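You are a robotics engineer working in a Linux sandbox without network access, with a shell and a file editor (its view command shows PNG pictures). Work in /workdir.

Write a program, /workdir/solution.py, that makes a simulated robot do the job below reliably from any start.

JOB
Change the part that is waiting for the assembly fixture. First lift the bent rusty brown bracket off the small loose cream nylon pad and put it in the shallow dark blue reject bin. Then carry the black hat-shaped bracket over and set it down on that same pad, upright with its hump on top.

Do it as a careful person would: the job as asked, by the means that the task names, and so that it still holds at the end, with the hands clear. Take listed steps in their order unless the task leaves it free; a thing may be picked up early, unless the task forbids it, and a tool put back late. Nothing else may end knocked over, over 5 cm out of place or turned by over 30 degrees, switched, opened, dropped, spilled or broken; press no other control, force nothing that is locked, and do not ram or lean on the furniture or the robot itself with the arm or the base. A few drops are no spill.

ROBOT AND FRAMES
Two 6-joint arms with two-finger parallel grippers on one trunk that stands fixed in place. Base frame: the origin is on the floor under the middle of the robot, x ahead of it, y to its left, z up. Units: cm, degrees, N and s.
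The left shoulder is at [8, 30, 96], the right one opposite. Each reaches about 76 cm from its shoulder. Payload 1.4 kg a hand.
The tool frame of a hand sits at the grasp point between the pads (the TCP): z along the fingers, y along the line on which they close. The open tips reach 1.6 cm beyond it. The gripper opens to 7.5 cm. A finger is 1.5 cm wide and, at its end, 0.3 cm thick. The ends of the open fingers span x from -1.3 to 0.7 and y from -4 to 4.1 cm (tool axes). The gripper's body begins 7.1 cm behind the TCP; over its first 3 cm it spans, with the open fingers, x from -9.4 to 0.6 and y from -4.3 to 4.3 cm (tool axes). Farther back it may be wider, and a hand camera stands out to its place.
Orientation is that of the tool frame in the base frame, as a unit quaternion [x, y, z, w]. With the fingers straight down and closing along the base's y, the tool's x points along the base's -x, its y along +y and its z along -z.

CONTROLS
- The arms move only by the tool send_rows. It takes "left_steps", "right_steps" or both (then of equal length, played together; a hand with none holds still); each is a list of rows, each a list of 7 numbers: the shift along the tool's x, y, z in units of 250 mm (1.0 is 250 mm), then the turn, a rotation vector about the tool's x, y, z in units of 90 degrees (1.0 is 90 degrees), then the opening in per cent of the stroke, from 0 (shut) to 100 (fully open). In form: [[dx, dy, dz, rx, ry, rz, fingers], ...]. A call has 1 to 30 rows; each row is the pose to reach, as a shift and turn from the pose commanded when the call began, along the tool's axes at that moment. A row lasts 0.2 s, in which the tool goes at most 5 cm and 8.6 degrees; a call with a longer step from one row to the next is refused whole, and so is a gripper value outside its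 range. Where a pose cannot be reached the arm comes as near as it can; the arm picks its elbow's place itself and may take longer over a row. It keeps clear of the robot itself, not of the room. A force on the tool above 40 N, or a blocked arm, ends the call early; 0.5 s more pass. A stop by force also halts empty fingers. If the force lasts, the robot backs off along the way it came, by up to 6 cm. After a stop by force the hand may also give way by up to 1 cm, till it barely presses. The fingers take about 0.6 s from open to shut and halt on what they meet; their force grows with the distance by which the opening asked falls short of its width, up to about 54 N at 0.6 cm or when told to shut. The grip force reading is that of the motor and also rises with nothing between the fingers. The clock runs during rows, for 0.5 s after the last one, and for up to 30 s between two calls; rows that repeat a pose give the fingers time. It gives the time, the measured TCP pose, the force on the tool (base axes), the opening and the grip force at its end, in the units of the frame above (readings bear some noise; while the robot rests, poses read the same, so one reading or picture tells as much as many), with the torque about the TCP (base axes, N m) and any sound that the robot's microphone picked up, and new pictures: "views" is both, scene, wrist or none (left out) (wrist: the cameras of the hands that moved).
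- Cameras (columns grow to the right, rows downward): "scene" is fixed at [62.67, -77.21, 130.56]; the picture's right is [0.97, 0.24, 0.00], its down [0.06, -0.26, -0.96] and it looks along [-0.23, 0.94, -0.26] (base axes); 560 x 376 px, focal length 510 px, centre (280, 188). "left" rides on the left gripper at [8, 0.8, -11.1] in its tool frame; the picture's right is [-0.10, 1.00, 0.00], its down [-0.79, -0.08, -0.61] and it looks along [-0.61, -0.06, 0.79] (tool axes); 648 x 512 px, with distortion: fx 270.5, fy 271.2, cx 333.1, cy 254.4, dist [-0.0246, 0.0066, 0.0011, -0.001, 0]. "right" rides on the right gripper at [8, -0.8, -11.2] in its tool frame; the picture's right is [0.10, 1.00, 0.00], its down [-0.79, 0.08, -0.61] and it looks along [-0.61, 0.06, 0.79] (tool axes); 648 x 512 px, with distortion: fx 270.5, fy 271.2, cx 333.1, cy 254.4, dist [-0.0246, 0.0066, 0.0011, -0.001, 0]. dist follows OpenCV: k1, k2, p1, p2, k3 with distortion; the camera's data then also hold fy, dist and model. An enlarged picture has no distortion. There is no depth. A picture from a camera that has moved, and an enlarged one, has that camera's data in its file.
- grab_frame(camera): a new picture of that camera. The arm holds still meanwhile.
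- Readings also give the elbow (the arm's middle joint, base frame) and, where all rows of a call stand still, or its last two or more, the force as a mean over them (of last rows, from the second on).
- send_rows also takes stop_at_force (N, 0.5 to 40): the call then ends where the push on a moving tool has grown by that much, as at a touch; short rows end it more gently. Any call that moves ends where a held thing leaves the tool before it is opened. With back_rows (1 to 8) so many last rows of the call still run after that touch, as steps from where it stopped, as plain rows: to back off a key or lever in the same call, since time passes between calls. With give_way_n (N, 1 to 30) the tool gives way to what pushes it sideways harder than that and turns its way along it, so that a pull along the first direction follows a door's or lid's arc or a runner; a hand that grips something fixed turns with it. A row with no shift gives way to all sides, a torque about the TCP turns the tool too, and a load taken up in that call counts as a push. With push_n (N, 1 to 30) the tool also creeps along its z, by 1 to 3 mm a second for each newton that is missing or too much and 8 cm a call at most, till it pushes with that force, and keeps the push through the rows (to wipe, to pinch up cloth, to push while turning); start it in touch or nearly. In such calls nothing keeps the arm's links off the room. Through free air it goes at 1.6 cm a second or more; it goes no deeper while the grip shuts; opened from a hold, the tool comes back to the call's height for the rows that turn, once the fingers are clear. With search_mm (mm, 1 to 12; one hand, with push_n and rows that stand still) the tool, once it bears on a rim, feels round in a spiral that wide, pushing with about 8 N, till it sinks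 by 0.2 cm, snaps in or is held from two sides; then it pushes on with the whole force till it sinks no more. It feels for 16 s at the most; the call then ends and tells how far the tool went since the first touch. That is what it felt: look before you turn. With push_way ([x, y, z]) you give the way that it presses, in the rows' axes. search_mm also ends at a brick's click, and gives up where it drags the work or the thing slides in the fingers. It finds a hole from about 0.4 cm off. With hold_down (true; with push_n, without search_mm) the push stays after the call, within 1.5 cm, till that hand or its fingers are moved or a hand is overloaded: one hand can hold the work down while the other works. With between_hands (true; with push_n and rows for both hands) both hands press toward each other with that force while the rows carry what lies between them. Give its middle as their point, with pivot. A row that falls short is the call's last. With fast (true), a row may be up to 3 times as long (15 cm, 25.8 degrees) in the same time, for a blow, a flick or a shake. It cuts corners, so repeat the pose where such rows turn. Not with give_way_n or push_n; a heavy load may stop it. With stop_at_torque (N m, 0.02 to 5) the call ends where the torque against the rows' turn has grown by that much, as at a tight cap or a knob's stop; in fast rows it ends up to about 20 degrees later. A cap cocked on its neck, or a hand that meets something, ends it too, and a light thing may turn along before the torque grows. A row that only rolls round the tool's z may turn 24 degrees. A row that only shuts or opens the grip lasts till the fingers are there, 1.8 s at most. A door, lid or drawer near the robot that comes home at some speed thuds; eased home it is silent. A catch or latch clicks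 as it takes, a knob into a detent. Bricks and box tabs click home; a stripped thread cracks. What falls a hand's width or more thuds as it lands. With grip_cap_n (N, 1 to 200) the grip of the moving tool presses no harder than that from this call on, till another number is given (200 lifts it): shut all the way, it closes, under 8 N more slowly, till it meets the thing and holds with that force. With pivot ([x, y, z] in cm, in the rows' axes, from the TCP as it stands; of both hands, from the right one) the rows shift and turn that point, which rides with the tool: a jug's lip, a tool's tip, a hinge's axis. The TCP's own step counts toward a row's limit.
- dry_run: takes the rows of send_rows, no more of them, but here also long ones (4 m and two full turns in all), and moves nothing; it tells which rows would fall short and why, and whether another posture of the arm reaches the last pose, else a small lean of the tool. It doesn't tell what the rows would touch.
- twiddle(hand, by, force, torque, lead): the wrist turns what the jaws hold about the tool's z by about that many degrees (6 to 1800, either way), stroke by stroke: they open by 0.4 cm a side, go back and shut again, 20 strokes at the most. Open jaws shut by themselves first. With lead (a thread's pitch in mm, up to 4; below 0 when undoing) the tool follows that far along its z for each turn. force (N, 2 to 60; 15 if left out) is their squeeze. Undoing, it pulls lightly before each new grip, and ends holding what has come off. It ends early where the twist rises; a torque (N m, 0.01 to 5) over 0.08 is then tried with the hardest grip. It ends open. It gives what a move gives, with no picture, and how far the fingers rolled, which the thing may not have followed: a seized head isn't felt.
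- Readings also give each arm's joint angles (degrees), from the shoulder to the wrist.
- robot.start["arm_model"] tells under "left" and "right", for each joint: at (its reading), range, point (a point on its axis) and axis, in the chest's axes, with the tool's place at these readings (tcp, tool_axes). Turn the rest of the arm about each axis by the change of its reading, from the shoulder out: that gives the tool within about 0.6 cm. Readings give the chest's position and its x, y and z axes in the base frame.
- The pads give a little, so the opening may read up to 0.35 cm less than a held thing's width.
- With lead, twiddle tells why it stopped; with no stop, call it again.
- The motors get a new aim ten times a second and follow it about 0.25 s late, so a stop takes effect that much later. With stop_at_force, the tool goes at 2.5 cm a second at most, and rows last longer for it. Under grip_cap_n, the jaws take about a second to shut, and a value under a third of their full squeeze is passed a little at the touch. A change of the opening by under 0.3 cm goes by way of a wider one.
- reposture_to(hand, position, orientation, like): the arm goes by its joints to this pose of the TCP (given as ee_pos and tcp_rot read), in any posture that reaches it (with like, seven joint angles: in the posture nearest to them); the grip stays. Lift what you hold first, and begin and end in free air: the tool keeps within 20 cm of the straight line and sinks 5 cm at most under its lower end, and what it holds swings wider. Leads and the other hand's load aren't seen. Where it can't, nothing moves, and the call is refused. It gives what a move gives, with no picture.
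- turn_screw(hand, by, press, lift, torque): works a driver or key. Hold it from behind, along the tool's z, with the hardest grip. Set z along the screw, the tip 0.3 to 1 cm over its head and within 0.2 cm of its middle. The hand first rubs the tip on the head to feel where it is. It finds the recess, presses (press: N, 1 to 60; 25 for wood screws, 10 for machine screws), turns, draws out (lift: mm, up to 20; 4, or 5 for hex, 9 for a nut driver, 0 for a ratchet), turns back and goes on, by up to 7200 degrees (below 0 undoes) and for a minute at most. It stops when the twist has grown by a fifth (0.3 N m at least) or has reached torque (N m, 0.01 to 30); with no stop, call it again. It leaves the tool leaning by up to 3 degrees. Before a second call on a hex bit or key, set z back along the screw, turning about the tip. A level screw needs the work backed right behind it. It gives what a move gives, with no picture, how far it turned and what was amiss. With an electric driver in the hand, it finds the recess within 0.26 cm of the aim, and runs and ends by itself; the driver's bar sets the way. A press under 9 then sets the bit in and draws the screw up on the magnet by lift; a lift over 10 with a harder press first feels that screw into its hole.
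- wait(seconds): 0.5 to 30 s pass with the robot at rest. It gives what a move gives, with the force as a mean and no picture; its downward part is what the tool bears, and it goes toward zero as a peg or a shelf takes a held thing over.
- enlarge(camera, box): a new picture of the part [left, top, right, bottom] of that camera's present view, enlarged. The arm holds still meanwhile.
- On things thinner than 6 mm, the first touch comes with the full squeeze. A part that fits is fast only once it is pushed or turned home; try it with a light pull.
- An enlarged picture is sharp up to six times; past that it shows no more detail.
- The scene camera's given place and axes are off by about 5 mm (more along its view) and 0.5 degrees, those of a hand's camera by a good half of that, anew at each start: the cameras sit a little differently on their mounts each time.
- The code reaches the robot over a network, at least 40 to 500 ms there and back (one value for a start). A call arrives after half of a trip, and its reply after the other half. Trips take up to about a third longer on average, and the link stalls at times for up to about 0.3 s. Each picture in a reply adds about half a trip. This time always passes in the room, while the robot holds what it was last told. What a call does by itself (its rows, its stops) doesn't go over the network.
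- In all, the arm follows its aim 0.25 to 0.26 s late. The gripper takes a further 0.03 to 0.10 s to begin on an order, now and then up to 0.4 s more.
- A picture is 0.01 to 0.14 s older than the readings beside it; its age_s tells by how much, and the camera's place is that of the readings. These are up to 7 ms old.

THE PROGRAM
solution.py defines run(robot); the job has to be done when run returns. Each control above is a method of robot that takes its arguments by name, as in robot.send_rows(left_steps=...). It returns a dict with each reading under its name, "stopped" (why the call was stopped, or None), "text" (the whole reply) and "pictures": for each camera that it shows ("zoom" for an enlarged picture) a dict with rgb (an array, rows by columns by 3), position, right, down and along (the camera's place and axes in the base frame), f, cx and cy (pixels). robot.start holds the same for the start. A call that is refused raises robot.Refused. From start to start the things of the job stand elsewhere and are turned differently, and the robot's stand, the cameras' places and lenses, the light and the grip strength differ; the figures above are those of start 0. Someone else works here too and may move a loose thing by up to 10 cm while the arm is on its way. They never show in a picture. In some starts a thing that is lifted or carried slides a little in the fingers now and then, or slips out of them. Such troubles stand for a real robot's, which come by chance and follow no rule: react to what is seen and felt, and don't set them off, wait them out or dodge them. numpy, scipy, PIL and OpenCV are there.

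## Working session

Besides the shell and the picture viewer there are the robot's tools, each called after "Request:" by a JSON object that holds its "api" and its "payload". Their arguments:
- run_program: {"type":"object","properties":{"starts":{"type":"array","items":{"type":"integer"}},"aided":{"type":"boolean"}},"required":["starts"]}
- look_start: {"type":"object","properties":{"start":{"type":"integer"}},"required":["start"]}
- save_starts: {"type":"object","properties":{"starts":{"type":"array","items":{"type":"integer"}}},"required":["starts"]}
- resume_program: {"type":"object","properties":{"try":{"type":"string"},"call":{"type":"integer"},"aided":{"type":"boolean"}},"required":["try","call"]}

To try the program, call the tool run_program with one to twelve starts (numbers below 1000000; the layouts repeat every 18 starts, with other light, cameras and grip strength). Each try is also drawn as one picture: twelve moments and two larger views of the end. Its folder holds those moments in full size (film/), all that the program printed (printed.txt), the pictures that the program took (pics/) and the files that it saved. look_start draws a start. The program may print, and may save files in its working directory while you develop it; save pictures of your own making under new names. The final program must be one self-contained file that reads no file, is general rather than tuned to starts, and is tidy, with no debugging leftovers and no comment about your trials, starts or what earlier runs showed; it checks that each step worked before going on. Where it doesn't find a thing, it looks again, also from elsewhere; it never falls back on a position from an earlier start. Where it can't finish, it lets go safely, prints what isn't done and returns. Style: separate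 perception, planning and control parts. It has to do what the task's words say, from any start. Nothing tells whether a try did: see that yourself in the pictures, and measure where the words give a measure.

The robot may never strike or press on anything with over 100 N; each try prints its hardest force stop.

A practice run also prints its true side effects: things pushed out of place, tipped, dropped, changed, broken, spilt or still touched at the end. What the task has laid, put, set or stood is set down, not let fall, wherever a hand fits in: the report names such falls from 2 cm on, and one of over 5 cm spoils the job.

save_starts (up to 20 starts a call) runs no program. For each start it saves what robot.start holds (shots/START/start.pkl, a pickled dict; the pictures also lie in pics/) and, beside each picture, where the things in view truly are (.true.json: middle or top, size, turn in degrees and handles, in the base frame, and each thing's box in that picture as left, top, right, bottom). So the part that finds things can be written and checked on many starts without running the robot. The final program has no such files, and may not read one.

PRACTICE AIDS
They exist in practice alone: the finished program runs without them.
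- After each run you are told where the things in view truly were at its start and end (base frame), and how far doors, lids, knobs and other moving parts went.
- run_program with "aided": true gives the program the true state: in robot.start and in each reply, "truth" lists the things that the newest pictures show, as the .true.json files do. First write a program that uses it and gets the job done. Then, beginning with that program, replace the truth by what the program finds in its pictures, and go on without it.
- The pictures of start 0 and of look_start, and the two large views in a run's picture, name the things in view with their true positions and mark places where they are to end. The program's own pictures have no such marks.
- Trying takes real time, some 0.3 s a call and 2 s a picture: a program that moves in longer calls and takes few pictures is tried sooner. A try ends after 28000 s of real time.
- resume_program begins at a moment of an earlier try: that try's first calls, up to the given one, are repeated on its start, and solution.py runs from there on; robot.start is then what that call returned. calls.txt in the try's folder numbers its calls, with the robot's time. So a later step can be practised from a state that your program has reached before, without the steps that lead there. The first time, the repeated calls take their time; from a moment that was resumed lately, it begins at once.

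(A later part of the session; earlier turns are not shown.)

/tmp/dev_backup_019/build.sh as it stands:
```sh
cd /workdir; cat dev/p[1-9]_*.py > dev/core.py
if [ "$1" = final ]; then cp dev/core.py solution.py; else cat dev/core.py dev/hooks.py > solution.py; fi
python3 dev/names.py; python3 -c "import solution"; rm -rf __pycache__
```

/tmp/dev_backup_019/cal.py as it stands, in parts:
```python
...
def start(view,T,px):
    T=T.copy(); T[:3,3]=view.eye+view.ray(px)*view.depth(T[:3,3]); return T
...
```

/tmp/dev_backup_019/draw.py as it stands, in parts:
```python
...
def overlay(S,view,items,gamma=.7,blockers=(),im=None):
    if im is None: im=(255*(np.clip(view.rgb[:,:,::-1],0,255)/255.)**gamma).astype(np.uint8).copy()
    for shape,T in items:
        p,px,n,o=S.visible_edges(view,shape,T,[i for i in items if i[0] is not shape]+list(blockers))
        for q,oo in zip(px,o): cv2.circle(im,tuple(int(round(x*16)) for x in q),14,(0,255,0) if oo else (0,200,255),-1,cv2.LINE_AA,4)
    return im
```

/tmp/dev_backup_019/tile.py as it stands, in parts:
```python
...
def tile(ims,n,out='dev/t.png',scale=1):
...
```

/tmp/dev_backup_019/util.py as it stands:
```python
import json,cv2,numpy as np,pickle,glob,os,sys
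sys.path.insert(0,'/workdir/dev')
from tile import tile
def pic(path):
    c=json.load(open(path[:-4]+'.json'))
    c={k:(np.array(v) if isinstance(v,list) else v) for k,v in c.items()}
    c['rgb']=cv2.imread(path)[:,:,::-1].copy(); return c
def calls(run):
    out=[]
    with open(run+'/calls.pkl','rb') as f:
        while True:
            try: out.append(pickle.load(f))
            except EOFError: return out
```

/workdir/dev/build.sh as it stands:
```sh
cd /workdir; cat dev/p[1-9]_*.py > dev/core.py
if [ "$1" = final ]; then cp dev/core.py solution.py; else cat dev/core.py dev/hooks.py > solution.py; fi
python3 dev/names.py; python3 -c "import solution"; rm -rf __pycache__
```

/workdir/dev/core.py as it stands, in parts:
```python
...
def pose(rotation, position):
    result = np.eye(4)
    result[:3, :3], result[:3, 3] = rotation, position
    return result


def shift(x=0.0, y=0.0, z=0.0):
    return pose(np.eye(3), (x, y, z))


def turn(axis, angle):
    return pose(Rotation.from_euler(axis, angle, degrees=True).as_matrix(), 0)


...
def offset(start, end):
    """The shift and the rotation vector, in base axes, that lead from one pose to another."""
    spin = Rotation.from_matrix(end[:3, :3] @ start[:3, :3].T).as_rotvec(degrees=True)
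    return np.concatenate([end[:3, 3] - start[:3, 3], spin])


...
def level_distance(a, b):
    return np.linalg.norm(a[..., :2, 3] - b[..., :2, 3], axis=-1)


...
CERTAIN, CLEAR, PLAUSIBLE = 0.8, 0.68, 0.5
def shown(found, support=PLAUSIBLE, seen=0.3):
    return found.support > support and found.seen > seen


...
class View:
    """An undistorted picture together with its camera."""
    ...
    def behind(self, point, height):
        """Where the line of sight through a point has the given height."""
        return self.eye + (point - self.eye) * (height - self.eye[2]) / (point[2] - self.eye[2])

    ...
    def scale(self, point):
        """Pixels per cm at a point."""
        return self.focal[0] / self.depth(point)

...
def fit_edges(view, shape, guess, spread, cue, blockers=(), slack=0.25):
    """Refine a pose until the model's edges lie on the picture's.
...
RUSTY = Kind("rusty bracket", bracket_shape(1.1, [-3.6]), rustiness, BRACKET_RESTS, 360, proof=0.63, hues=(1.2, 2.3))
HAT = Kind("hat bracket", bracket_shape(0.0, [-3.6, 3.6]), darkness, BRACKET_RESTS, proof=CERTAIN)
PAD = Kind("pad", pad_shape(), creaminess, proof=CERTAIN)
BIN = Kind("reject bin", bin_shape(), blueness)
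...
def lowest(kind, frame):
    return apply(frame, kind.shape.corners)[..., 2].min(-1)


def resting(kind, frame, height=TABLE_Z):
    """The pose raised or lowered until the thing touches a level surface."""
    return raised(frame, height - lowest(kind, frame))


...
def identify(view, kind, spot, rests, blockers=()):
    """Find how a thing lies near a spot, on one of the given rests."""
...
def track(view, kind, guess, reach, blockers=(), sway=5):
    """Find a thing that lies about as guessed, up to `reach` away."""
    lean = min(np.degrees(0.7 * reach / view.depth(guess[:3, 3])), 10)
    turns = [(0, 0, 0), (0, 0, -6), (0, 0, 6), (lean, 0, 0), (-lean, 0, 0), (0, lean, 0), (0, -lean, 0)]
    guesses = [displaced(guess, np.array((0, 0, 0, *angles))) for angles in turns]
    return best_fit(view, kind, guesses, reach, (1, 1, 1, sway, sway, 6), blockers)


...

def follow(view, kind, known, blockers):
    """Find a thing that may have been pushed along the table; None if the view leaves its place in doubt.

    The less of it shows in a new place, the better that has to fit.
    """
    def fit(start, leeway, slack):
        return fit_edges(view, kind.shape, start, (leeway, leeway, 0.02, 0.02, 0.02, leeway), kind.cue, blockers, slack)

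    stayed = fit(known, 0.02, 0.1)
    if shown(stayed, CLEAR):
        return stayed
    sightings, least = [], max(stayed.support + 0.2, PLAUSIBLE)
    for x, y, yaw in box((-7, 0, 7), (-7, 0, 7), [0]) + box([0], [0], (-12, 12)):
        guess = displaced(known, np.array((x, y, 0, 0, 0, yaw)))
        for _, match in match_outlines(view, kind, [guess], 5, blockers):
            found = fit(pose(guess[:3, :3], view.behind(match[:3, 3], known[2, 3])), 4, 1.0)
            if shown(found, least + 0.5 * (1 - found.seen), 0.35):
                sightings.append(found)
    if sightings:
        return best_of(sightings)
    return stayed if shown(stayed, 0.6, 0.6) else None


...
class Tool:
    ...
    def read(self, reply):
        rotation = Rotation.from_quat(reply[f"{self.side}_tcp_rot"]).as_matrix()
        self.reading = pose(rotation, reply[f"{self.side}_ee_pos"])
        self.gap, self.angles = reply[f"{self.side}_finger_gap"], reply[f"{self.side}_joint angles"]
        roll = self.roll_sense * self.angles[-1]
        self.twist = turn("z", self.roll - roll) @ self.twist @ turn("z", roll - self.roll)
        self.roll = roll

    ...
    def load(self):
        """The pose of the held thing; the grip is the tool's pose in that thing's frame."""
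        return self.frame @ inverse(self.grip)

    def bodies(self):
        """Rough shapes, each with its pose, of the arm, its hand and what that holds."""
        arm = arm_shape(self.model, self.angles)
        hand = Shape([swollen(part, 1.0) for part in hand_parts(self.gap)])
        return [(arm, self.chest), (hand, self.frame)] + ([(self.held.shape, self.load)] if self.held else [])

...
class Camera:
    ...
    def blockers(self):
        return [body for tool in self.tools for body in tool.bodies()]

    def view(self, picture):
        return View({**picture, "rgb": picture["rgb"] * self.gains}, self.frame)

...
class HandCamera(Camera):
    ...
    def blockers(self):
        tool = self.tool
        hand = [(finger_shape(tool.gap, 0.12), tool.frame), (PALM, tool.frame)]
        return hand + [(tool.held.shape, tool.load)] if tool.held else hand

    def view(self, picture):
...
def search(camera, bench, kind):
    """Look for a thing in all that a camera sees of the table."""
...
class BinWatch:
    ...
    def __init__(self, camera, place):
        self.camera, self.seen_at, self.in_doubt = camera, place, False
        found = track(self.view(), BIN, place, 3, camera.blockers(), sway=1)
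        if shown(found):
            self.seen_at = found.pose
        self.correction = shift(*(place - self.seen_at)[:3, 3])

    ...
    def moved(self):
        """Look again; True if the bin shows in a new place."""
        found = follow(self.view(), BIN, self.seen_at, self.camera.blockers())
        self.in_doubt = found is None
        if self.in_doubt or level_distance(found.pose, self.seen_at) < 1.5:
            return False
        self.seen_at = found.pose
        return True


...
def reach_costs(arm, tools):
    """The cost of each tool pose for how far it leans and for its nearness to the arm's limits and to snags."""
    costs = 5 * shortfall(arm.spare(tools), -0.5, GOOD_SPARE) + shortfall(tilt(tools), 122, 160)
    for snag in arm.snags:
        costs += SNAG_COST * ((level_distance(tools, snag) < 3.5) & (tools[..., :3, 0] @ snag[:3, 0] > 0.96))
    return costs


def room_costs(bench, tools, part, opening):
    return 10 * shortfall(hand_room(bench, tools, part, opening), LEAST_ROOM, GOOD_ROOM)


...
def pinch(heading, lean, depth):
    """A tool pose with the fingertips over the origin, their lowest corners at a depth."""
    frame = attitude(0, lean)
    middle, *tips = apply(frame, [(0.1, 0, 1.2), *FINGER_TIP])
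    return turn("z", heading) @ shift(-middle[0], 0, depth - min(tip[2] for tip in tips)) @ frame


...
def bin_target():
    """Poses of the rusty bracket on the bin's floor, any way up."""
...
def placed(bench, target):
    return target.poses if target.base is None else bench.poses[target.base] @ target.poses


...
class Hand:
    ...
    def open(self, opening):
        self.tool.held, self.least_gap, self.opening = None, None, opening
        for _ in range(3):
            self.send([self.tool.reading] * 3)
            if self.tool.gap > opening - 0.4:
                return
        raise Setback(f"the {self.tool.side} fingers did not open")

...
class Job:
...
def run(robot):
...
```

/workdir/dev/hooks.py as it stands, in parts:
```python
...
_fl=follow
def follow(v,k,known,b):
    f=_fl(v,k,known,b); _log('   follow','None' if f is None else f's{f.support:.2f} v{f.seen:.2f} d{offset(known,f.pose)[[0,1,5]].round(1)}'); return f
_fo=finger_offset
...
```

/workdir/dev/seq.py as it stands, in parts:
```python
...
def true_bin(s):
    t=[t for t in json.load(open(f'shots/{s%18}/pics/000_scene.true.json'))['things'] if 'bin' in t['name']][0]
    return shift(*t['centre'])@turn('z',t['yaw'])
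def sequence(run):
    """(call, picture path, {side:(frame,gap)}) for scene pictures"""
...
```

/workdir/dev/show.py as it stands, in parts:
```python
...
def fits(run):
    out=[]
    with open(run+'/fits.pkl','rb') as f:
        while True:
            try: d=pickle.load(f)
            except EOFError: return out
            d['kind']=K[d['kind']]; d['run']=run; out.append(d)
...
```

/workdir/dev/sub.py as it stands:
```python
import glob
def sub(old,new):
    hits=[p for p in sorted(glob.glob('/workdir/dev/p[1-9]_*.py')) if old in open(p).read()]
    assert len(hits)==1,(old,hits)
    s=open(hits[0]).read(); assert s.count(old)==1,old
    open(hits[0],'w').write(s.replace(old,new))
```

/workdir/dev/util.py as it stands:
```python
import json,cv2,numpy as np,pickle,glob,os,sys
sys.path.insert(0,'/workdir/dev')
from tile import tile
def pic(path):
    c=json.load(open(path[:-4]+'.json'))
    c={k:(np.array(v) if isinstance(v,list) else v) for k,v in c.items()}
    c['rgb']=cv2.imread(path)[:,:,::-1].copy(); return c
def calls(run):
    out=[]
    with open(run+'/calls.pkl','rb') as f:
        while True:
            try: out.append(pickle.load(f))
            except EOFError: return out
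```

```bash
cd /workdir && n=$(grep -n "GOAL reject" runs/055_start614/log.txt | head -1 | cut -d: -f1); sed -n "$((n-6)),$((n+42))p" runs/055_start614/log.txt | cut -c1-150; echo; n=$(grep -n "met something" runs/055_start627/log.txt | head -1 | cut -d: -f1); sed -n "$((n-30)),$((n+3))p" runs/055_start627/log.txt | cut -c1-150
```

```text
[62 127s]    track rusty bracket [ 57.3 -33.6  91.1] y-119 t0 s0.78 v1.00 e0.84 d[ 0.1  0.1 -0.1] [0. 0. 0.]
[62 127s]    align r same drift [ 1.5 -0.4  0.3] twist [ 0. -1. -1.]
[63 129s]     mv r 5 [ 55.8 -36.   92.1] h60 r-1 l46 err [0.1 0.1 0.1] 0 gap 4.35 F [ 1. -0.  0.] 
[64 131s]     mv r 7 [ 55.8 -35.9  95.6] h60 r-1 l46 err [-0.2  0.1 -0.6] 1 gap 4.35 F [-3.  2. -3.] 
[65 131s]    hold [-0.21  0.02  0.1 ] [-0. -0.  0.] s0.86 gap 4.35 tip [ 2.05  0.02 -0.61]
[66 131s]    follow s0.82 v1.00 d[0. 0. 0.]
[66 131s] GOAL reject bin [49.2 10.3 95.1] h-12 r23 l27 [51.6 10.5 93.5] y176 t30 c4.1 sp2.6 rm2.2
[66 131s] GOAL reject bin [49.2 10.3 95.1] h-12 r23 l27 [51.6 10.5 93.5] y176 t30 c4.1 sp2.6 rm2.2
[66 131s] GOAL reject bin [49.2 10.3 95.1] h-12 r23 l27 [51.6 10.5 93.5] y176 t30 c4.1 sp2.6 rm2.2
[67 135s]     mv r 9 [ 55.6 -35.9 107.6] h60 r-9 l50 err [-0.   0.2  0.2] 1 gap 4.35 F [ 4. -0.  0.] 
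[68 141s]     mv r 28 [ 49.2  10.3 107.6] h-8 r32 l34 err [-0.3 -0.3  0.9] 1 gap 4.35 F [2. 1. 1.] 
[69 141s]    follow s0.82 v0.90 d[ 0.  0. -0.]
[70 141s]    hold [ 0.02 -0.03 -0.02] [0. 0. 0.] s0.90 gap 4.35 tip [ 2.02  0.02 -0.62]
[70 141s]    track reject bin [53.9 15.7 96.5] y168 t3 s0.86 v0.45 e0.77 d[0.4 1.1 1.5] [ 2. -2. -0.]
[70 141s]    align r same drift [ 1.5 -1.1 -0.9] twist [ 1.  2. -2.]
[70 141s] GOAL reject bin [49.2 10.3 95.1] h-11 r24 l27 [51.6 10.5 93.5] y176 t30 c3.0 sp2.7 rm2.2
[71 144s]     mv r 4 [ 49.2  10.3 107.2] h-8 r32 l35 err [-0.  -0.1 -0.3] 1 gap 4.35 F [-5. -4. -4.] 
[72 148s]     mv r 14 [ 49.2  10.3 102.1] h-10 r26 l29 err [0.3 0.3 0.6] 1 gap 4.35 F [-5. -5. -3.] 
[73 148s]    follow s0.81 v0.84 d[0. 0. 0.]
[74 152s]     mv r 16 [49.2 10.3 97.1] h-11 r24 l27 err [ 0.   0.  -0.4] 1 gap 4.35 F [3. 2. 1.] 
[75 154s]     mv r 3 [49.2 10.3 96.1] h-12 r23 l27 err [ 0.  -0.  -0.4] 0 gap 4.35 F [ 4.  3. -0.] 
[76 155s]     mv r 3 [49.3 10.3 95.2] h-12 r23 l27 err [-0.   0.1 -0.3] 0 gap 4.35 F [ 3.  2. -1.] 
[77 156s]     mv r 3 [49.2 10.3 94.3] h-12 r23 l27 err [0.2 0.2 0.5] 1 gap 4.35 F [6. 6. 2.] 
[78 158s]     mv r 3 [49.4 10.5 95.3] h-11 r24 l27 err [-0.1 -0.2 -0.4] 1 gap 4.35 F [-2. -2. -4.] 
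[78 158s] TOUCH True above -0.15 leeway 2.5 load [51.7 10.6 93.3] y176 t30
[79 159s]     mv r 3 [49.3 10.4 94.9] h-12 r23 l27 err [0.2 0.2 0.6] 1 gap 5.75 F [-1. -2. -1.] 
[80 164s]     mv r 20 [ 49.4  10.5 107.5] h-8 r33 l35 err [ 0.1  0.  -0.1] 0 gap 5.75 F [9. 9. 5.] 
[81 164s]    fingers 5.75 [-0.02  0.08  0.28]
[81 164s]    track rusty bracket [50.9 10.7 91.3] y177 t1 s0.88 v0.84 e0.82 d[-0.7  0.1 -0.2] [0. 1. 5.]
[82 164s]    follow s0.82 v0.94 d[0. 0. 0.]
[82 164s] GRASP hat bracket right [ 51.2 -19.8  91.9] h58 r0 l40 op6.4 c0.0 sp7.7 rm3.7
[83 171s]     mv r 20 [ 51.2 -19.8 107.4] h58 r0 l40 err [ 0.  -0.   0.1] 1 gap 6.36 F [-4.  2. -2.] 
[84 173s]     mv r 7 [ 51.2 -19.8  97.4] h58 r0 l40 err [-0.  -0.1  0. ] 1 gap 6.36 F [ 6. -1.  0.] 
[85 173s]    follow s0.80 v0.95 d[0. 0. 0.]
[86 173s]    fingers 6.36 [-0.05  0.08  0.31]
[86 173s]    track hat bracket [ 51.8 -20.   90.1] y59 t2 s0.99 v1.00 e0.92 d[ 0.2 -0.8 -1. ] [-1.  2.  1.]
[86 173s]    align r same drift [ 1.1 -0.4  0.1] twist [-0. -1. -2.]
[86 173s] GRASP hat bracket right [ 51.2 -19.8  91.9] h58 r0 l40 op6.4 c0.0 sp7.6 rm3.7
[87 177s]     mv r 11 [ 51.2 -19.8  94.8] h57 r-1 l42 err [-0.1  0.4  1. ] 1 gap 6.36 F [0. 1. 2.] 
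[88 179s]     mv r 4 [ 51.2 -19.7  95. ] h57 r-0 l41 err [-0.  -0.1 -0.3] 0 gap 6.36 F [-4.  0.  0.] 
[89 179s]    fingers 6.36 [-0.03  0.09  0.28]
[89 179s]    track hat bracket [ 51.6 -19.4  91. ] y57 t0 s0.99 v1.00 e0.92 d[ 0.  -0.2 -0.1] [ 0. -0. -0.]
[89 179s]    align r same drift [ 1.1 -0.2  0.1] twist [-0. -1. -2.]
[90 182s]     mv r 9 [ 51.2 -19.8  91.9] h57 r-0 l40 err [0.2 0.2 0.5] 0 gap 6.36 F [0. 0. 1.] 
[91 183s]     mv r 3 [ 51.3 -19.7  92. ] h57 r-1 l40 err [-0.1  0.1 -0.3] 0 gap 6.36 F [0. 0. 2.] 
[92 183s]    track hat bracket [ 51.6 -19.2  91.1] y57 t0 s0.97 v1.00 e0.90 d[ 0. -0. -0.] [-0. -0. -0.]
[92 183s]    align r same drift [ 1.  -0.1  0.2] twist [-1. -1. -2.]
[93 186s]     mv r 5 [ 51.1 -19.8  91.7] h58 r-0 l40 err [0.1 0.1 0. ] 0 gap 4.33 F [-3. -0.  2.] 
[94 188s]     mv r 7 [ 51.2 -19.7  95.2] h58 r-0 l40 err [-0.3 -0.1 -1.4] 2 gap 4.33 F [-2. -0. -2.] 

[100 222s]     mv r 3 [50.6 -4.7 92.6] h31 r-1 l33 err [0.2 0.1 0.3] 1 gap 4.96 F [1. 1. 2.] 
[101 223s]     mv r 3 [50.8 -4.6 92.3] h31 r-1 l33 err [0.2 0.1 0.4] 0 gap 4.94 F [1. 1. 4.] 
[102 225s]     mv r 3 [51.  -4.6 92.1] h31 r-1 l34 err [0.5 0.2 0.5] 1 gap 4.92 F [3. 2. 5.] 
[103 226s]     mv r 3 [51.5 -4.3 93.5] h31 r-1 l35 err [-0.1  0.  -0.9] 0 gap 4.92 F [-4. -2. -1.] 
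[103 226s] TOUCH True above -0.28 leeway 2.5 load [51.9 -4.1 91.3] y-60 t9
[104 228s]     mv r 3 [51.4 -4.3 92.7] h31 r-1 l35 err [-0.  -0.1  0. ] 0 gap 6.42 F [-4. -2. -1.] 
[105 230s]     mv r 10 [51.4 -4.4 98.2] h31 r-1 l35 err [-0.5 -0.2 -0.5] 2 gap 6.42 F [-5. -1. -2.] 
[106 230s]    fingers 6.42 [ 0.46 -0.11 -0.53]
[106 230s]    track rusty bracket [51.7 -4.2 91.3] y-60 t1 s0.93 v0.99 e0.81 d[-0.2 -0.1  0.2] [-0.  0.  0.]
[107 230s]    follow s0.63 v0.66 d[-0. -0.  0.]
[108 235s]     mv r 6 [ 50.9  -4.6 105. ] h31 r-1 l36 err [ 0.3  0.1 -0.4] 1 gap 6.42 F [-2. -0. -1.] 
[109 240s]     mv r 22 [ 24.5 -30.  105. ] h0 r-0 l12 err [0.3 0.1 0.1] 1 gap 6.42 F [2. 1. 2.] 
[109 240s] GRASP rusty bracket left [51.4 -3.6 92. ] h-60 r0 l36 op6.4 c0.0 sp2.3 rm4.2
[110 247s]     mv l 26 [ 51.4  -3.6 105.7] h-59 r5 l48 err [-0.4  0.2  0.3] 1 gap 6.4 F [-1.  0. -0.] 
[111 249s]     mv l 6 [51.4 -3.6 97.5] h-60 r1 l38 err [ 0.1 -0.3  0.2] 1 gap 6.4 F [-3.  1. -0.] 
[112 249s]    follow None
[113 249s]    fingers 6.4 [-0.11 -0.12 -0.51]
[113 249s]    track rusty bracket [51.9 -4.1 91.1] y-61 t0 s0.99 v1.00 e0.92 d[ 0.2  0.1 -0. ] [-0.  0. -1.]
[113 249s]    align l same drift [-0.6  0.2 -0. ] twist [-2.  0.  1.]
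[113 249s] GRASP rusty bracket left [51.4 -3.6 92. ] h-60 r0 l36 op6.4 c0.0 sp2.4 rm4.2
[114 254s]     mv l 9 [51.4 -3.6 94.9] h-60 r0 l36 err [-0.1 -0.1  1. ] 1 gap 6.4 F [ 3. -3.  5.] 
[115 256s]     mv l 4 [51.4 -3.7 95.1] h-60 r0 l37 err [-0.1 -0.1  0.8] 0 gap 6.4 F [ 5. -6. 10.] 
[116 257s]     mv l 3 [51.4 -3.7 95.2] h-60 r1 l37 err [ 0.1 -0.1  0.9] 1 gap 6.4 F [ 4. -5. 11.] 
[117 258s]     mv l 4 [51.4 -3.7 95.3] h-60 r0 l37 err [-0.  -0.   0.5] 1 gap 6.4 F [ 1. -3.  9.] 
[118 258s]    fingers 6.4 [-0.09 -0.12 -0.52]
[118 258s]    track rusty bracket [51.9 -3.9 91. ] y-60 t0 s0.99 v1.00 e0.96 d[ 0.2  0.2 -0.2] [0. 0. 0.]
[118 258s]    align l same drift [-0.8  0.   0.1] twist [-2.  0.  1.]
[119 261s]     mv l 6 [51.4 -3.6 94.4] h-60 r1 l37 err [-0.1 -0.4  1.8] 2 gap 6.4 F [ 2. -5. 16.] 
[120 263s]     mv l 5 [51.4 -3.7 94.8] h-60 r0 l37 err [-0.1 -0.2  1. ] 1 gap 6.4 F [ 3. -7. 20.] 
[121 264s]     mv l 4 [51.4 -3.7 94.8] h-60 r2 l37 err [ 0.  -0.2  1.1] 1 gap 6.4 F [-2. -4. 21.] 
[121 264s] SETBACK the left hand has met something
[122 268s]     mv l 14 [ 51.4  -3.9 104. ] h-59 r5 l45 err [ 0.6  1.1 -7.4] 8 gap 6.4 F [-1. -1.  1.] 
[123 271s]     mv l 13 [ 51.4  -3.9 104. ] h-59 r5 l45 err [ 0.3  0.1 -0.7] 1 gap 6.4 F [-2.  2. -3.] 
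[124 271s]    follow None
```

```bash
cd /workdir && grep  "reject bin\|follow\|SETBACK\|identify" runs/055_start627/log.txt | grep -v GOAL | cut -c1-130
```

```text
[6 9s]    identify reject bin [46.8 27.1 94.5] y9 t1 s0.66 v1.00 e0.76 
[7 9s]    identify reject bin [46.8 26.9 94.6] y9 t1 s0.68 v1.00 e0.78 
[8 9s]    identify reject bin [46.9 27.5 94.4] y9 t1 s0.65 v0.99 e0.73 
[11 21s]    track_widely reject bin [46.9 25.9 95.4] y9 t2 s0.80 v0.92 e0.88 d[ 0.1 -1.1  0.4] [-2.  2. -1.]
[12 21s]    track reject bin [46.8 27.  94.6] y9 t1 s0.69 v1.00 e0.76 d[-0.1  1.1 -0.4] [-0. -1.  1.]
[16 28s]    identify rusty bracket [25.8 60.9 91.9] y-106 t14 s0.45 v0.85 e0.49 
[17 28s]    identify rusty bracket [57.8  1.5 91.5] y-89 t11 s0.83 v1.00 e0.72 
[19 28s]    identify hat bracket [ 52.9 -25.9  91.3] y83 t1 s0.99 v1.00 e0.98 
[20 28s]    follow s0.65 v1.00 d[0. 0. 0.]
[23 64s]    follow None
[36 84s]    follow None
[40 95s]    follow s0.76 v0.53 d[-10.    6.7  -0.6]
[54 113s]    follow s0.75 v0.53 d[-0. -0. -0.]
[59 131s]    follow s0.61 v0.68 d[-0. -0.  0.]
[64 139s] SETBACK the rusty bracket is not where it was
[66 144s]    follow None
[71 152s]    identify rusty bracket [60.3 -7.5 91. ] y-53 t0 s0.86 v1.00 e0.84 
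[72 152s]    follow None
[76 181s]    follow None
[88 202s]    follow None
[92 211s]    follow s0.64 v0.65 d[-0. -0.  0.]
[107 230s]    follow s0.63 v0.66 d[-0. -0.  0.]
[112 249s]    follow None
[121 264s] SETBACK the left hand has met something
[124 271s]    follow None
[129 278s]    identify rusty bracket [51.5 -4.3 91.4] y-60 t0 s0.74 v1.00 e0.76 
[130 278s]    follow s0.64 v0.62 d[-0. -0.  0.]
[133 298s]    follow None
[143 312s]    follow None
[146 321s]    follow None
[147 321s]    track_widely reject bin [45.8 29.9 96. ] y9 t4 s0.67 v0.32 e0.70 d[ 8.9 -2.7  1. ] [-2.  3.  1.]
[150 329s]    follow None
[151 329s]    track_widely reject bin [47.2 28.  93.8] y10 t3 s0.95 v0.46 e0.74 d[ 0.9 -2.1 -1.2] [ 1. -3.  0.]
[154 341s]    follow None
[168 363s]    follow None
[173 380s]    follow None
[178 387s]    follow None
[190 403s]    follow None
[195 414s]    follow None
```

```bash
cd /workdir && cat dev/show.py; for f in t38 t39 t40 t41 t42; do echo "== $f"; head -c 1500 dev/$f.py | grep -c follow; done; grep -l "follow(" dev/t*.py; ls runs/055_start627/pics | grep png | head -40 | tr '\n' ' '; grep -h "follow s" runs/0{45,48,50,55}_*/log.txt | awk '{print}' | python3 -c "
import sys,re
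for l in sys.stdin:
    d=[float(x) for x in re.search(r'd\[(.*)\]',l).group(1).split()]
    if abs(d[0])+abs(d[1])>1: print(l.strip())"
```

```text
from util import *
import core as S
from core import *
from draw import overlay
K={k.name:k for k in (RUSTY,HAT,PAD,BIN)}
def fits(run):
    out=[]
    with open(run+'/fits.pkl','rb') as f:
        while True:
            try: d=pickle.load(f)
            except EOFError: return out
            d['kind']=K[d['kind']]; d['run']=run; out.append(d)
def load(d):
    p=sorted([q for q in glob.glob(f"{d['run']}/pics/*.png") if '/000_' not in q],key=lambda q:int(os.path.basename(q).split('_')[0]))[d['p']-1]
    return View(pic(p),d['frame']),[(Shape(s),T) for s,T in d['blockers']]
def draw(d,P=None):
    v,bl=load(d); im=overlay(S,v,[(d['kind'].shape,d['pose'] if P is None else P)],blockers=bl)
    cv2.putText(im,f"{d['run'].split('start')[1]}:{d['n']} {d['kind'].name[:5]} {d['support']:.2f}",(5,30),0,1,(0,0,255),2); return im
if __name__=='__main__':
    ims=[]
    for a in sys.argv[1:]:
        s,ns=a.split(':'); run=os.path.dirname(sorted(glob.glob(f'runs/*_start{s}/fits.pkl'))[-1])
        ims+=[draw(d) for d in fits(run) if not ns or str(d['n']) in ns.split(',')]
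    n=2 if len(ims)<3 else 3 if len(ims)<7 else 4 if len(ims)<13 else 5
    tile(ims,n,scale={2:.9,3:.65,4:.55,5:.47}[n])
== t38
0
== t39
0
== t40
0
== t41
0
== t42
0
dev/t34.py
000_left.png 000_right.png 000_scene.png 006_scene.png 007_zoom.png 008_zoom.png 009_zoom.png 014_left.png 015_zoom.png 019_scene.png 020_zoom.png 021_zoom.png 022_scene.png 023_zoom.png 024_zoom.png 028_zoom.png 029_zoom.png 034_zoom.png 039_zoom.png 043_zoom.png 044_zoom.png 049_zoom.png 050_zoom.png 053_zoom.png 065_zoom.png 066_zoom.png 073_zoom.png 074_zoom.png 079_zoom.png 081_zoom.png 086_left.png 087_zoom.png 088_zoom.png 094_zoom.png 095_zoom.png 098_zoom.png 103_zoom.png 107_zoom.png 108_zoom.png 113_zoom.png [95 200s]    follow s0.75 v0.66 d[-0.3  1.1 -8.3]
[106 217s]    follow s0.72 v0.70 d[-0.3  1.1 -8.3]
[40 95s]    follow s0.76 v0.53 d[-10.    6.7  -0.6]
```

```bash
cd /workdir && cat dev/t34.py; cat dev/draw.py; grep -l "d\[-0.3  1.1 -8.3" runs/0*/log.txt; cat > dev/t45.py <<'E'
from util import *
import core as S
from core import *
from draw import overlay
true=shift(46.8,27,94.6)@turn('z',9); false=shift(-10,6.7)@true
ims=[]
for i,P in (('015',true),('049',true),('049',false),('073',false)):
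    v=View(pic(f'runs/055_start627/pics/{i}_zoom.png')); im=overlay(S,v,[(BIN.shape,P)]); ims.append(im)
tile(ims,2,scale=1.1)
E
python3 dev/t45.py
```

```text
from seq import *
from multiprocessing import Pool
import time
def old(view,known):
    stayed=fit_edges(view,BIN.shape,known,(0.02,)*6,BIN.cue,slack=0.1)
    if shown(stayed): return None
    found=best_of([track(view,BIN,known,1.5,sway=1),identify(view,BIN,known[:3,3],BIN.rests)])
    return found if shown(found,max(stayed.support+.2,.4)) and level_distance(found.pose,known)>1.5 else None
def one(run):
    s=int(run.split('start')[1]); T=true_bin(s); Q=[q for q in sequence(run) if 'zoom' in q[1]]; rng=np.random.default_rng(s)
    n,p,state=Q[0]; v=View(pic(p)); f=identify(v,BIN,T[:3,3],(0,),bodies(state)); known=f.pose; out=[]
    first=min(d['n'] for d in fits(run) if d['name']=='track')-4
    for n,p,state in Q:
        v=View(pic(p))
        if n<first or v.scale(T[:3,3])>12: continue
        B=bodies(state); st=fit_edges(v,BIN.shape,known,(0.02,)*6,BIN.cue,B,.1); g=follow(v,BIN,known,B); doubt=g is None; g=g if g and level_distance(g.pose,known)>1.5 else None
        o=dict(doubt=doubt,run=run,n=n,s=st.support,v=st.seen,moved=g and (offset(known,g.pose)[[0,1,5]].round(1),round(float(g.support),2),round(float(g.seen),2)))
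        if g: known=g.pose
        if rng.random()<.35 or v.eye[0]<60:
            a=rng.uniform(0,6.3); r=rng.uniform(4,10); K=shift(r*np.cos(a),r*np.sin(a))@known
            t=time.time(); h=follow(v,BIN,K,B); o['t']=time.time()-t; o['new']=level_distance(h.pose,known) if h else -1; o['fs']=fit_edges(v,BIN.shape,K,(0.02,)*6,BIN.cue,B,.1)[1:3]; o['h']=h and h[1:3]
            if len(sys.argv)>1: h=old(v,K); o['old']=level_distance(h.pose,known) if h else -1
        out.append(o)
    return (run,offset(T,f.pose)[:3].round(1),f.support,f.seen),out
if __name__=='__main__':
    runs=[r for r in sorted(glob.glob('runs/0*')) if int(r[5:8])>=36 and os.path.exists(r+'/log.txt')]
    with Pool(2) as p: R=p.map(one,runs)
    for a,_ in R:
        if a[2]<.7 or a[3]<.8 or np.abs(a[1]).max()>2: print(a[0],a[1],f's{a[2]:.2f} v{a[3]:.2f}')
    O=sum((o for _,o in R),[]); print(len(O),np.percentile([(o['s'],o['v']) for o in O if not o['moved']],[0,2,5,10,25,50],axis=0).T.round(2))
    for o in O:
        if o['moved']: print('MOVED',o['run'],o['n'],f"s{o['s']:.2f} v{o['v']:.2f}",*o['moved'])
    for k in ('new','old'):
        E=np.array([o[k] for o in O if k in o]); print(k,len(E),'missed',(E<0).sum(),'good',((E>=0)&(E<2)).sum(),'off',np.sort(E[E>=2]).round())
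    for o in O:
        if 'new' in o and o['new']>=2: print(o['run'][5:],o['n'],f"s{o['s']:.2f} v{o['v']:.2f} e{o['new']:.1f}",np.round(o['fs'],2),o['h'] and np.round(o['h'],2))
    print('doubt',np.mean([o['doubt'] for o in O]),np.mean([o['t'] for o in O if 't' in o]))
import numpy as np, cv2
def overlay(S,view,items,gamma=.7,blockers=(),im=None):
    if im is None: im=(255*(np.clip(view.rgb[:,:,::-1],0,255)/255.)**gamma).astype(np.uint8).copy()
    for shape,T in items:
        p,px,n,o=S.visible_edges(view,shape,T,[i for i in items if i[0] is not shape]+list(blockers))
        for q,oo in zip(px,o): cv2.circle(im,tuple(int(round(x*16)) for x in q),14,(0,255,0) if oo else (0,200,255),-1,cv2.LINE_AA,4)
    return im
runs/045_start1023/log.txt
```

View /workdir/dev/t.png

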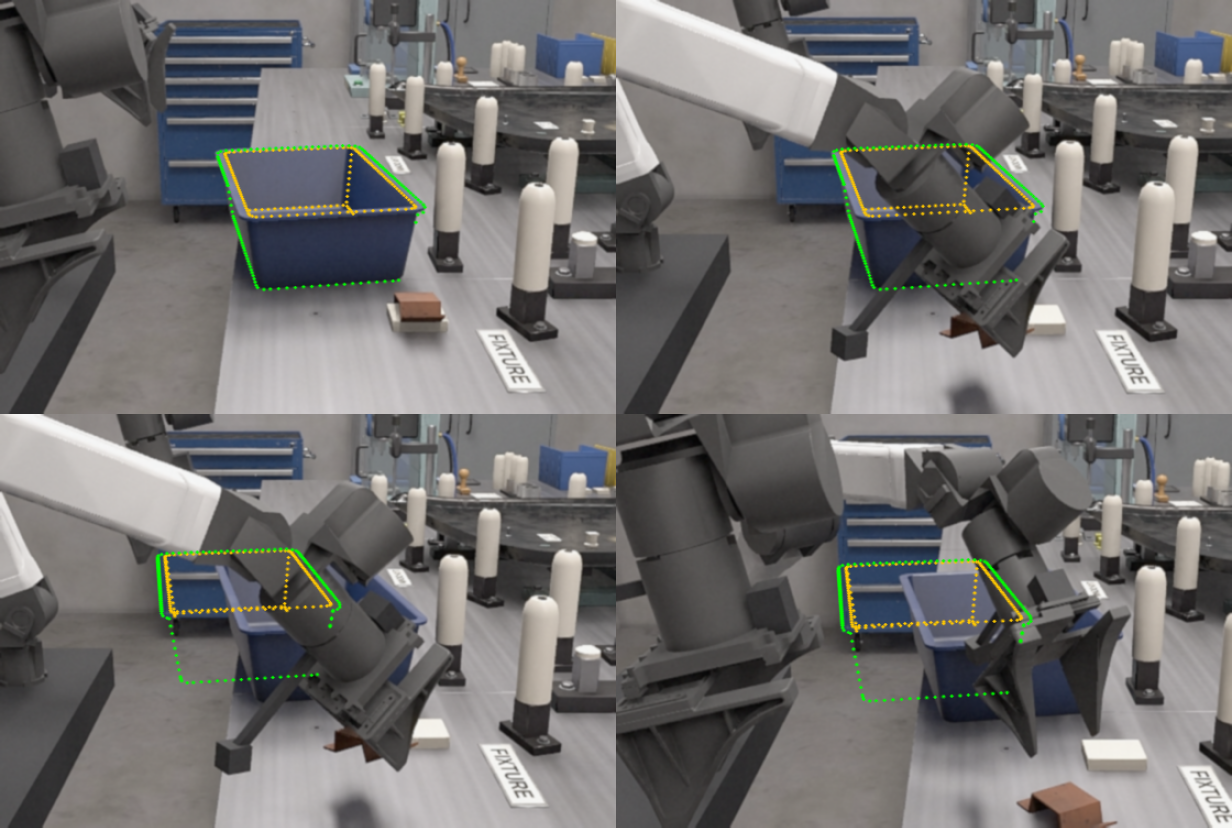

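```bash
cd /workdir && python3 - <<'E'
import sys; sys.path.insert(0,'dev')
from sub import sub
sub('''def follow(view, kind, known, blockers):
    """Find a thing that may have been pushed along the table; None if the view leaves its place in doubt.

    The less of it shows in a new place, the better that has to fit.
    """
    def fit(start, leeway, slack):
        return fit_edges(view, kind.shape, start, (leeway, leeway, 0.02, 0.02, 0.02, leeway), kind.cue, blockers, slack)

    stayed = fit(known, 0.02, 0.1)
''','''def follow(view, earlier, kind, known, blockers):
    """Find a thing that may have been pushed along the table; None if the view leaves its place in doubt.

    The less of it shows in a new place, the better that has to fit. What fits the same camera's earlier view
    as well is a part of the room.
    """
    def fit(shot, start, leeway=0.02, slack=0.1):
        return fit_edges(shot, kind.shape, start, (leeway, leeway, 0.02, 0.02, 0.02, leeway), kind.cue, blockers, slack)

    def is_new(found):
        return found.support > fit(earlier, found.pose).support + 0.15

    stayed = fit(view, known)
''')
sub("""found = fit(pose(guess[:3, :3], view.behind(match[:3, 3], known[2, 3])), 4, 1.0)
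            if shown(found, least + 0.5 * (1 - found.seen), 0.35):""","""found = fit(view, pose(guess[:3, :3], view.behind(match[:3, 3], known[2, 3])), 4, 1.0)
            if shown(found, least + 0.5 * (1 - found.seen), 0.35) and is_new(found):""")
sub("""        found = track(self.view(), BIN, place, 3, camera.blockers(), sway=1)
""","""        self.first_view = self.view()
        found = track(self.first_view, BIN, place, 3, camera.blockers(), sway=1)
""")
sub("follow(self.view(), BIN, self.seen_at,","follow(self.view(), self.first_view, BIN, self.seen_at,")
s=open('dev/hooks.py').read().replace("def follow(v,k,known,b):\n    f=_fl(v,k,known,b)","def follow(v,e,k,known,b):\n    f=_fl(v,e,k,known,b)"); open('dev/hooks.py','w').write(s)
E
sh dev/build.sh; awk 'length>120' dev/core.py
cat > dev/t46.py <<'E'
from seq import *
from multiprocessing import Pool
def one(run):
  try:
    s=int(run.split('start')[1]); T=true_bin(s); Q=[q for q in sequence(run) if 'zoom' in q[1]]
    n,p,state=Q[0]; ref=v=View(pic(p)); f=identify(v,BIN,T[:3,3],(0,),bodies(state)); known=f.pose; out=[]
    blank=copy(ref); blank.rgb=ref.rgb*0
    first=min(d['n'] for d in fits(run) if d['name']=='track')-4
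    for n,p,state in Q:
        v=View(pic(p))
        if n<first or v.scale(T[:3,3])>12: continue
        B=bodies(state); g=follow(v,blank,BIN,known,B)
        if g and level_distance(g.pose,known)>1.5:
            b=fit_edges(ref,BIN.shape,g.pose,(0.02,)*6,BIN.cue,B,.1); h=follow(v,ref,BIN,known,B)
            out.append(f"{run[5:]} {n} {offset(known,g.pose)[[0,1,5]].round(1)} s{g.support:.2f} v{g.seen:.2f} before {b.support:.2f} now {h and offset(known,h.pose)[[0,1,5]].round(1)}")
            if h: known=h.pose
    return out
  except Exception as e: return [f'{run} {e!r}']
if __name__=='__main__':
    runs=[r for r in sorted(glob.glob('runs/0*')) if int(r[5:8])>=30 and int(r[5:8]) not in (46,47,53,54) and os.path.exists(r+'/log.txt')]
    with Pool(2) as p: R=p.map(one,runs)
    print(len(runs)); print('\n'.join(sum(R,[]))[:5000])
E
time python3 dev/t46.py
```

```text
Still running in the background as job /tmp/bash_jobs.1000/d9f7d4d919be (pid 18490).
```

```bash
cat /tmp/bash_jobs.1000/d9f7d4d919be/stdout; tail -5 /tmp/bash_jobs.1000/d9f7d4d919be/stderr
```

```text
146
030_start243 52 [3.7 4.8 0.5] s0.75 v0.82 before 0.04 now [3.7 4.8 0.5]
runs/035_start264 ValueError('min() iterable argument is empty')
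runs/035_start266 ValueError('min() iterable argument is empty')
runs/035_start270 ValueError('min() iterable argument is empty')
036_start305 48 [ 2.4  7.  -2.6] s0.89 v0.73 before 0.22 now [ 2.4  7.  -2.6]
037_start323 55 [ 2.7 -6.6  0.2] s0.85 v1.00 before 0.02 now [ 2.7 -6.6  0.2]
038_start335 16 [ 2.5 -5.1 -0.5] s0.76 v0.69 before 0.03 now [ 2.5 -5.1 -0.5]
055_start627 40 [-9.6  5.7 -0.2] s0.76 v0.53 before 0.76 now None
055_start627 54 [-9.6  5.7 -0.2] s0.77 v0.52 before 0.77 now None
055_start627 124 [-13.8  33.1  -0.3] s0.60 v0.87 before 0.33 now [-13.8  33.1  -0.3]

real	10m32.024s
user	18m57.752s
sys	0m4.937s
```

```bash
cd /workdir && python3 - <<'E'
import sys; sys.path.insert(0,'dev')
from sub import sub
sub('''    def is_new(found):
        return found.support > fit(earlier, found.pose).support + 0.15
''','''    def is_new(found):
        return level_distance(found.pose, known) < LONGEST_PUSH and found.support > fit(earlier, found.pose).support + 0.2
''')
sub('''    def is_new(found):
        return level_distance(found.pose, known) < LONGEST_PUSH and found.support > fit(earlier, found.pose).support + 0.2
''','''    def is_new(found):
        nearby = level_distance(found.pose, known) < LONGEST_PUSH
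        return nearby and found.support > fit(earlier, found.pose).support + 0.2
''')
sub("CERTAIN, CLEAR, PLAUSIBLE = 0.8, 0.68, 0.5\n","CERTAIN, CLEAR, PLAUSIBLE = 0.8, 0.68, 0.5\nLONGEST_PUSH = 13.0\n")
E
sh dev/build.sh
grep -h "TOUCH True.*leeway 2.5" runs/0{3[6-9],4*,5*}_*/log.txt | sed 's/.*load//' | python3 -c "
import sys,re,numpy as np
R=[(float(re.search(r'\[(.*)\]',l).group(1).split()[2]),int(l.split(' t')[-1])) for l in sys.stdin]
R=np.array(R); print(len(R)); print(np.histogram(R[:,1],[0,5,11,15,21,27,33,45,100,181])); print(np.histogram(R[:,0],[89,91.5,92,92.5,93,93.5,96]))"
cat > dev/t47.py <<'E'
from util import *
import core as S
from core import *
for ac in (0,12,24,36):
    print(ac,[round(resting(RUSTY,turn('x',ac)@turn('y',al),0)[2,3]-1.1,2) for al in (-19,-10,0,10)],[round(resting(RUSTY,turn('x',ac)@turn('y',al)@turn('x',180),0)[2,3]-1.1,2) for al in (-12,0,12)])
class R: pass
r=R(); r.start=pickle.load(open('shots/609/start.pkl','rb'))
job=Job(r); b=job.bench
b.poses[BIN]=shift(53.5,14.6,95)@turn('z',168); b.poses[HAT]=shift(50.6,-19,91.1)@turn('z',58); b.poses[PAD]=shift(63,-13.5,90.7); b.back=66
arm=job.arms[1]; t=arm.tool; t.drift=shift(1.5,-1.1,-.9)
grip=turn('z',180)@shift(-1.7)@pinch(0,46,-.6); T=bin_target(); tools=placed(b,T)@grip
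c=T.costs+reach_costs(arm,tools); idx=np.argsort(c)[:6000]; c=c[idx]+room_costs(b,tools[idx],RUSTY,5.8); z=placed(b,T)[idx,2,3]-91.4
for lim in (0.3,.8,1.2,1.5,1.9,3): print(lim,c[z<lim].min().round(2))
E
python3 dev/t47.py
```

```text
211
(array([117,  23,  43,  10,   6,   8,   4,   0,   0]), array([  0,   5,  11,  15,  21,  27,  33,  45, 100, 181]))
(array([115,  53,  13,   9,  11,  10]), array([89. , 91.5, 92. , 92.5, 93. , 93.5, 96. ]))
0 [np.float64(1.41), np.float64(0.76), np.float64(0.06), np.float64(0.47)] [np.float64(0.41), np.float64(-0.02), np.float64(0.41)]
12 [np.float64(1.8), np.float64(1.18), np.float64(0.49), np.float64(0.89)] [np.float64(0.83), np.float64(0.41), np.float64(0.83)]
24 [np.float64(2.08), np.float64(1.49), np.float64(0.85), np.float64(1.22)] [np.float64(1.16), np.float64(0.77), np.float64(1.16)]
36 [np.float64(2.21), np.float64(1.69), np.float64(1.12), np.float64(1.45)] [np.float64(1.4), np.float64(1.06), np.float64(1.4)]
0.3 inf
0.8 5.44
1.2 4.91
1.5 4.91
1.9 4.56
3 2.85
```

```bash
cd /workdir && python3 - <<'E'
import sys; sys.path.insert(0,'dev')
from sub import sub
sub('''    The given costs are by rest and spot.
''','''    The given costs are by rest and spot. Tipping so far that it amounts to a fall is dear.
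''')
sub('''            poses.append(spots[able] @ resting(kind, turn("x", across) @ turn("y", along) @ turn("x", rest), height))
            totals.append(cost[able] + (across / 30) ** 2 + abs(along) / 15 + (rest != 0))
''','''            sloped = turn("x", across) @ turn("y", along) @ turn("x", rest)
            sink = lowest(kind, turn("x", rest)) - lowest(kind, sloped)
            poses.append(spots[able] @ resting(kind, sloped, height))
            totals.append(cost[able] + (across / 30) ** 2 + abs(along) / 15 + 4 * max(sink - 1.5, 0) + (rest != 0))
''')
E
sh dev/build.sh; awk 'length>120' dev/core.py; python3 dev/t47.py | tail -3
```

```text
1.5 4.91
1.9 4.91
3 4.9
```

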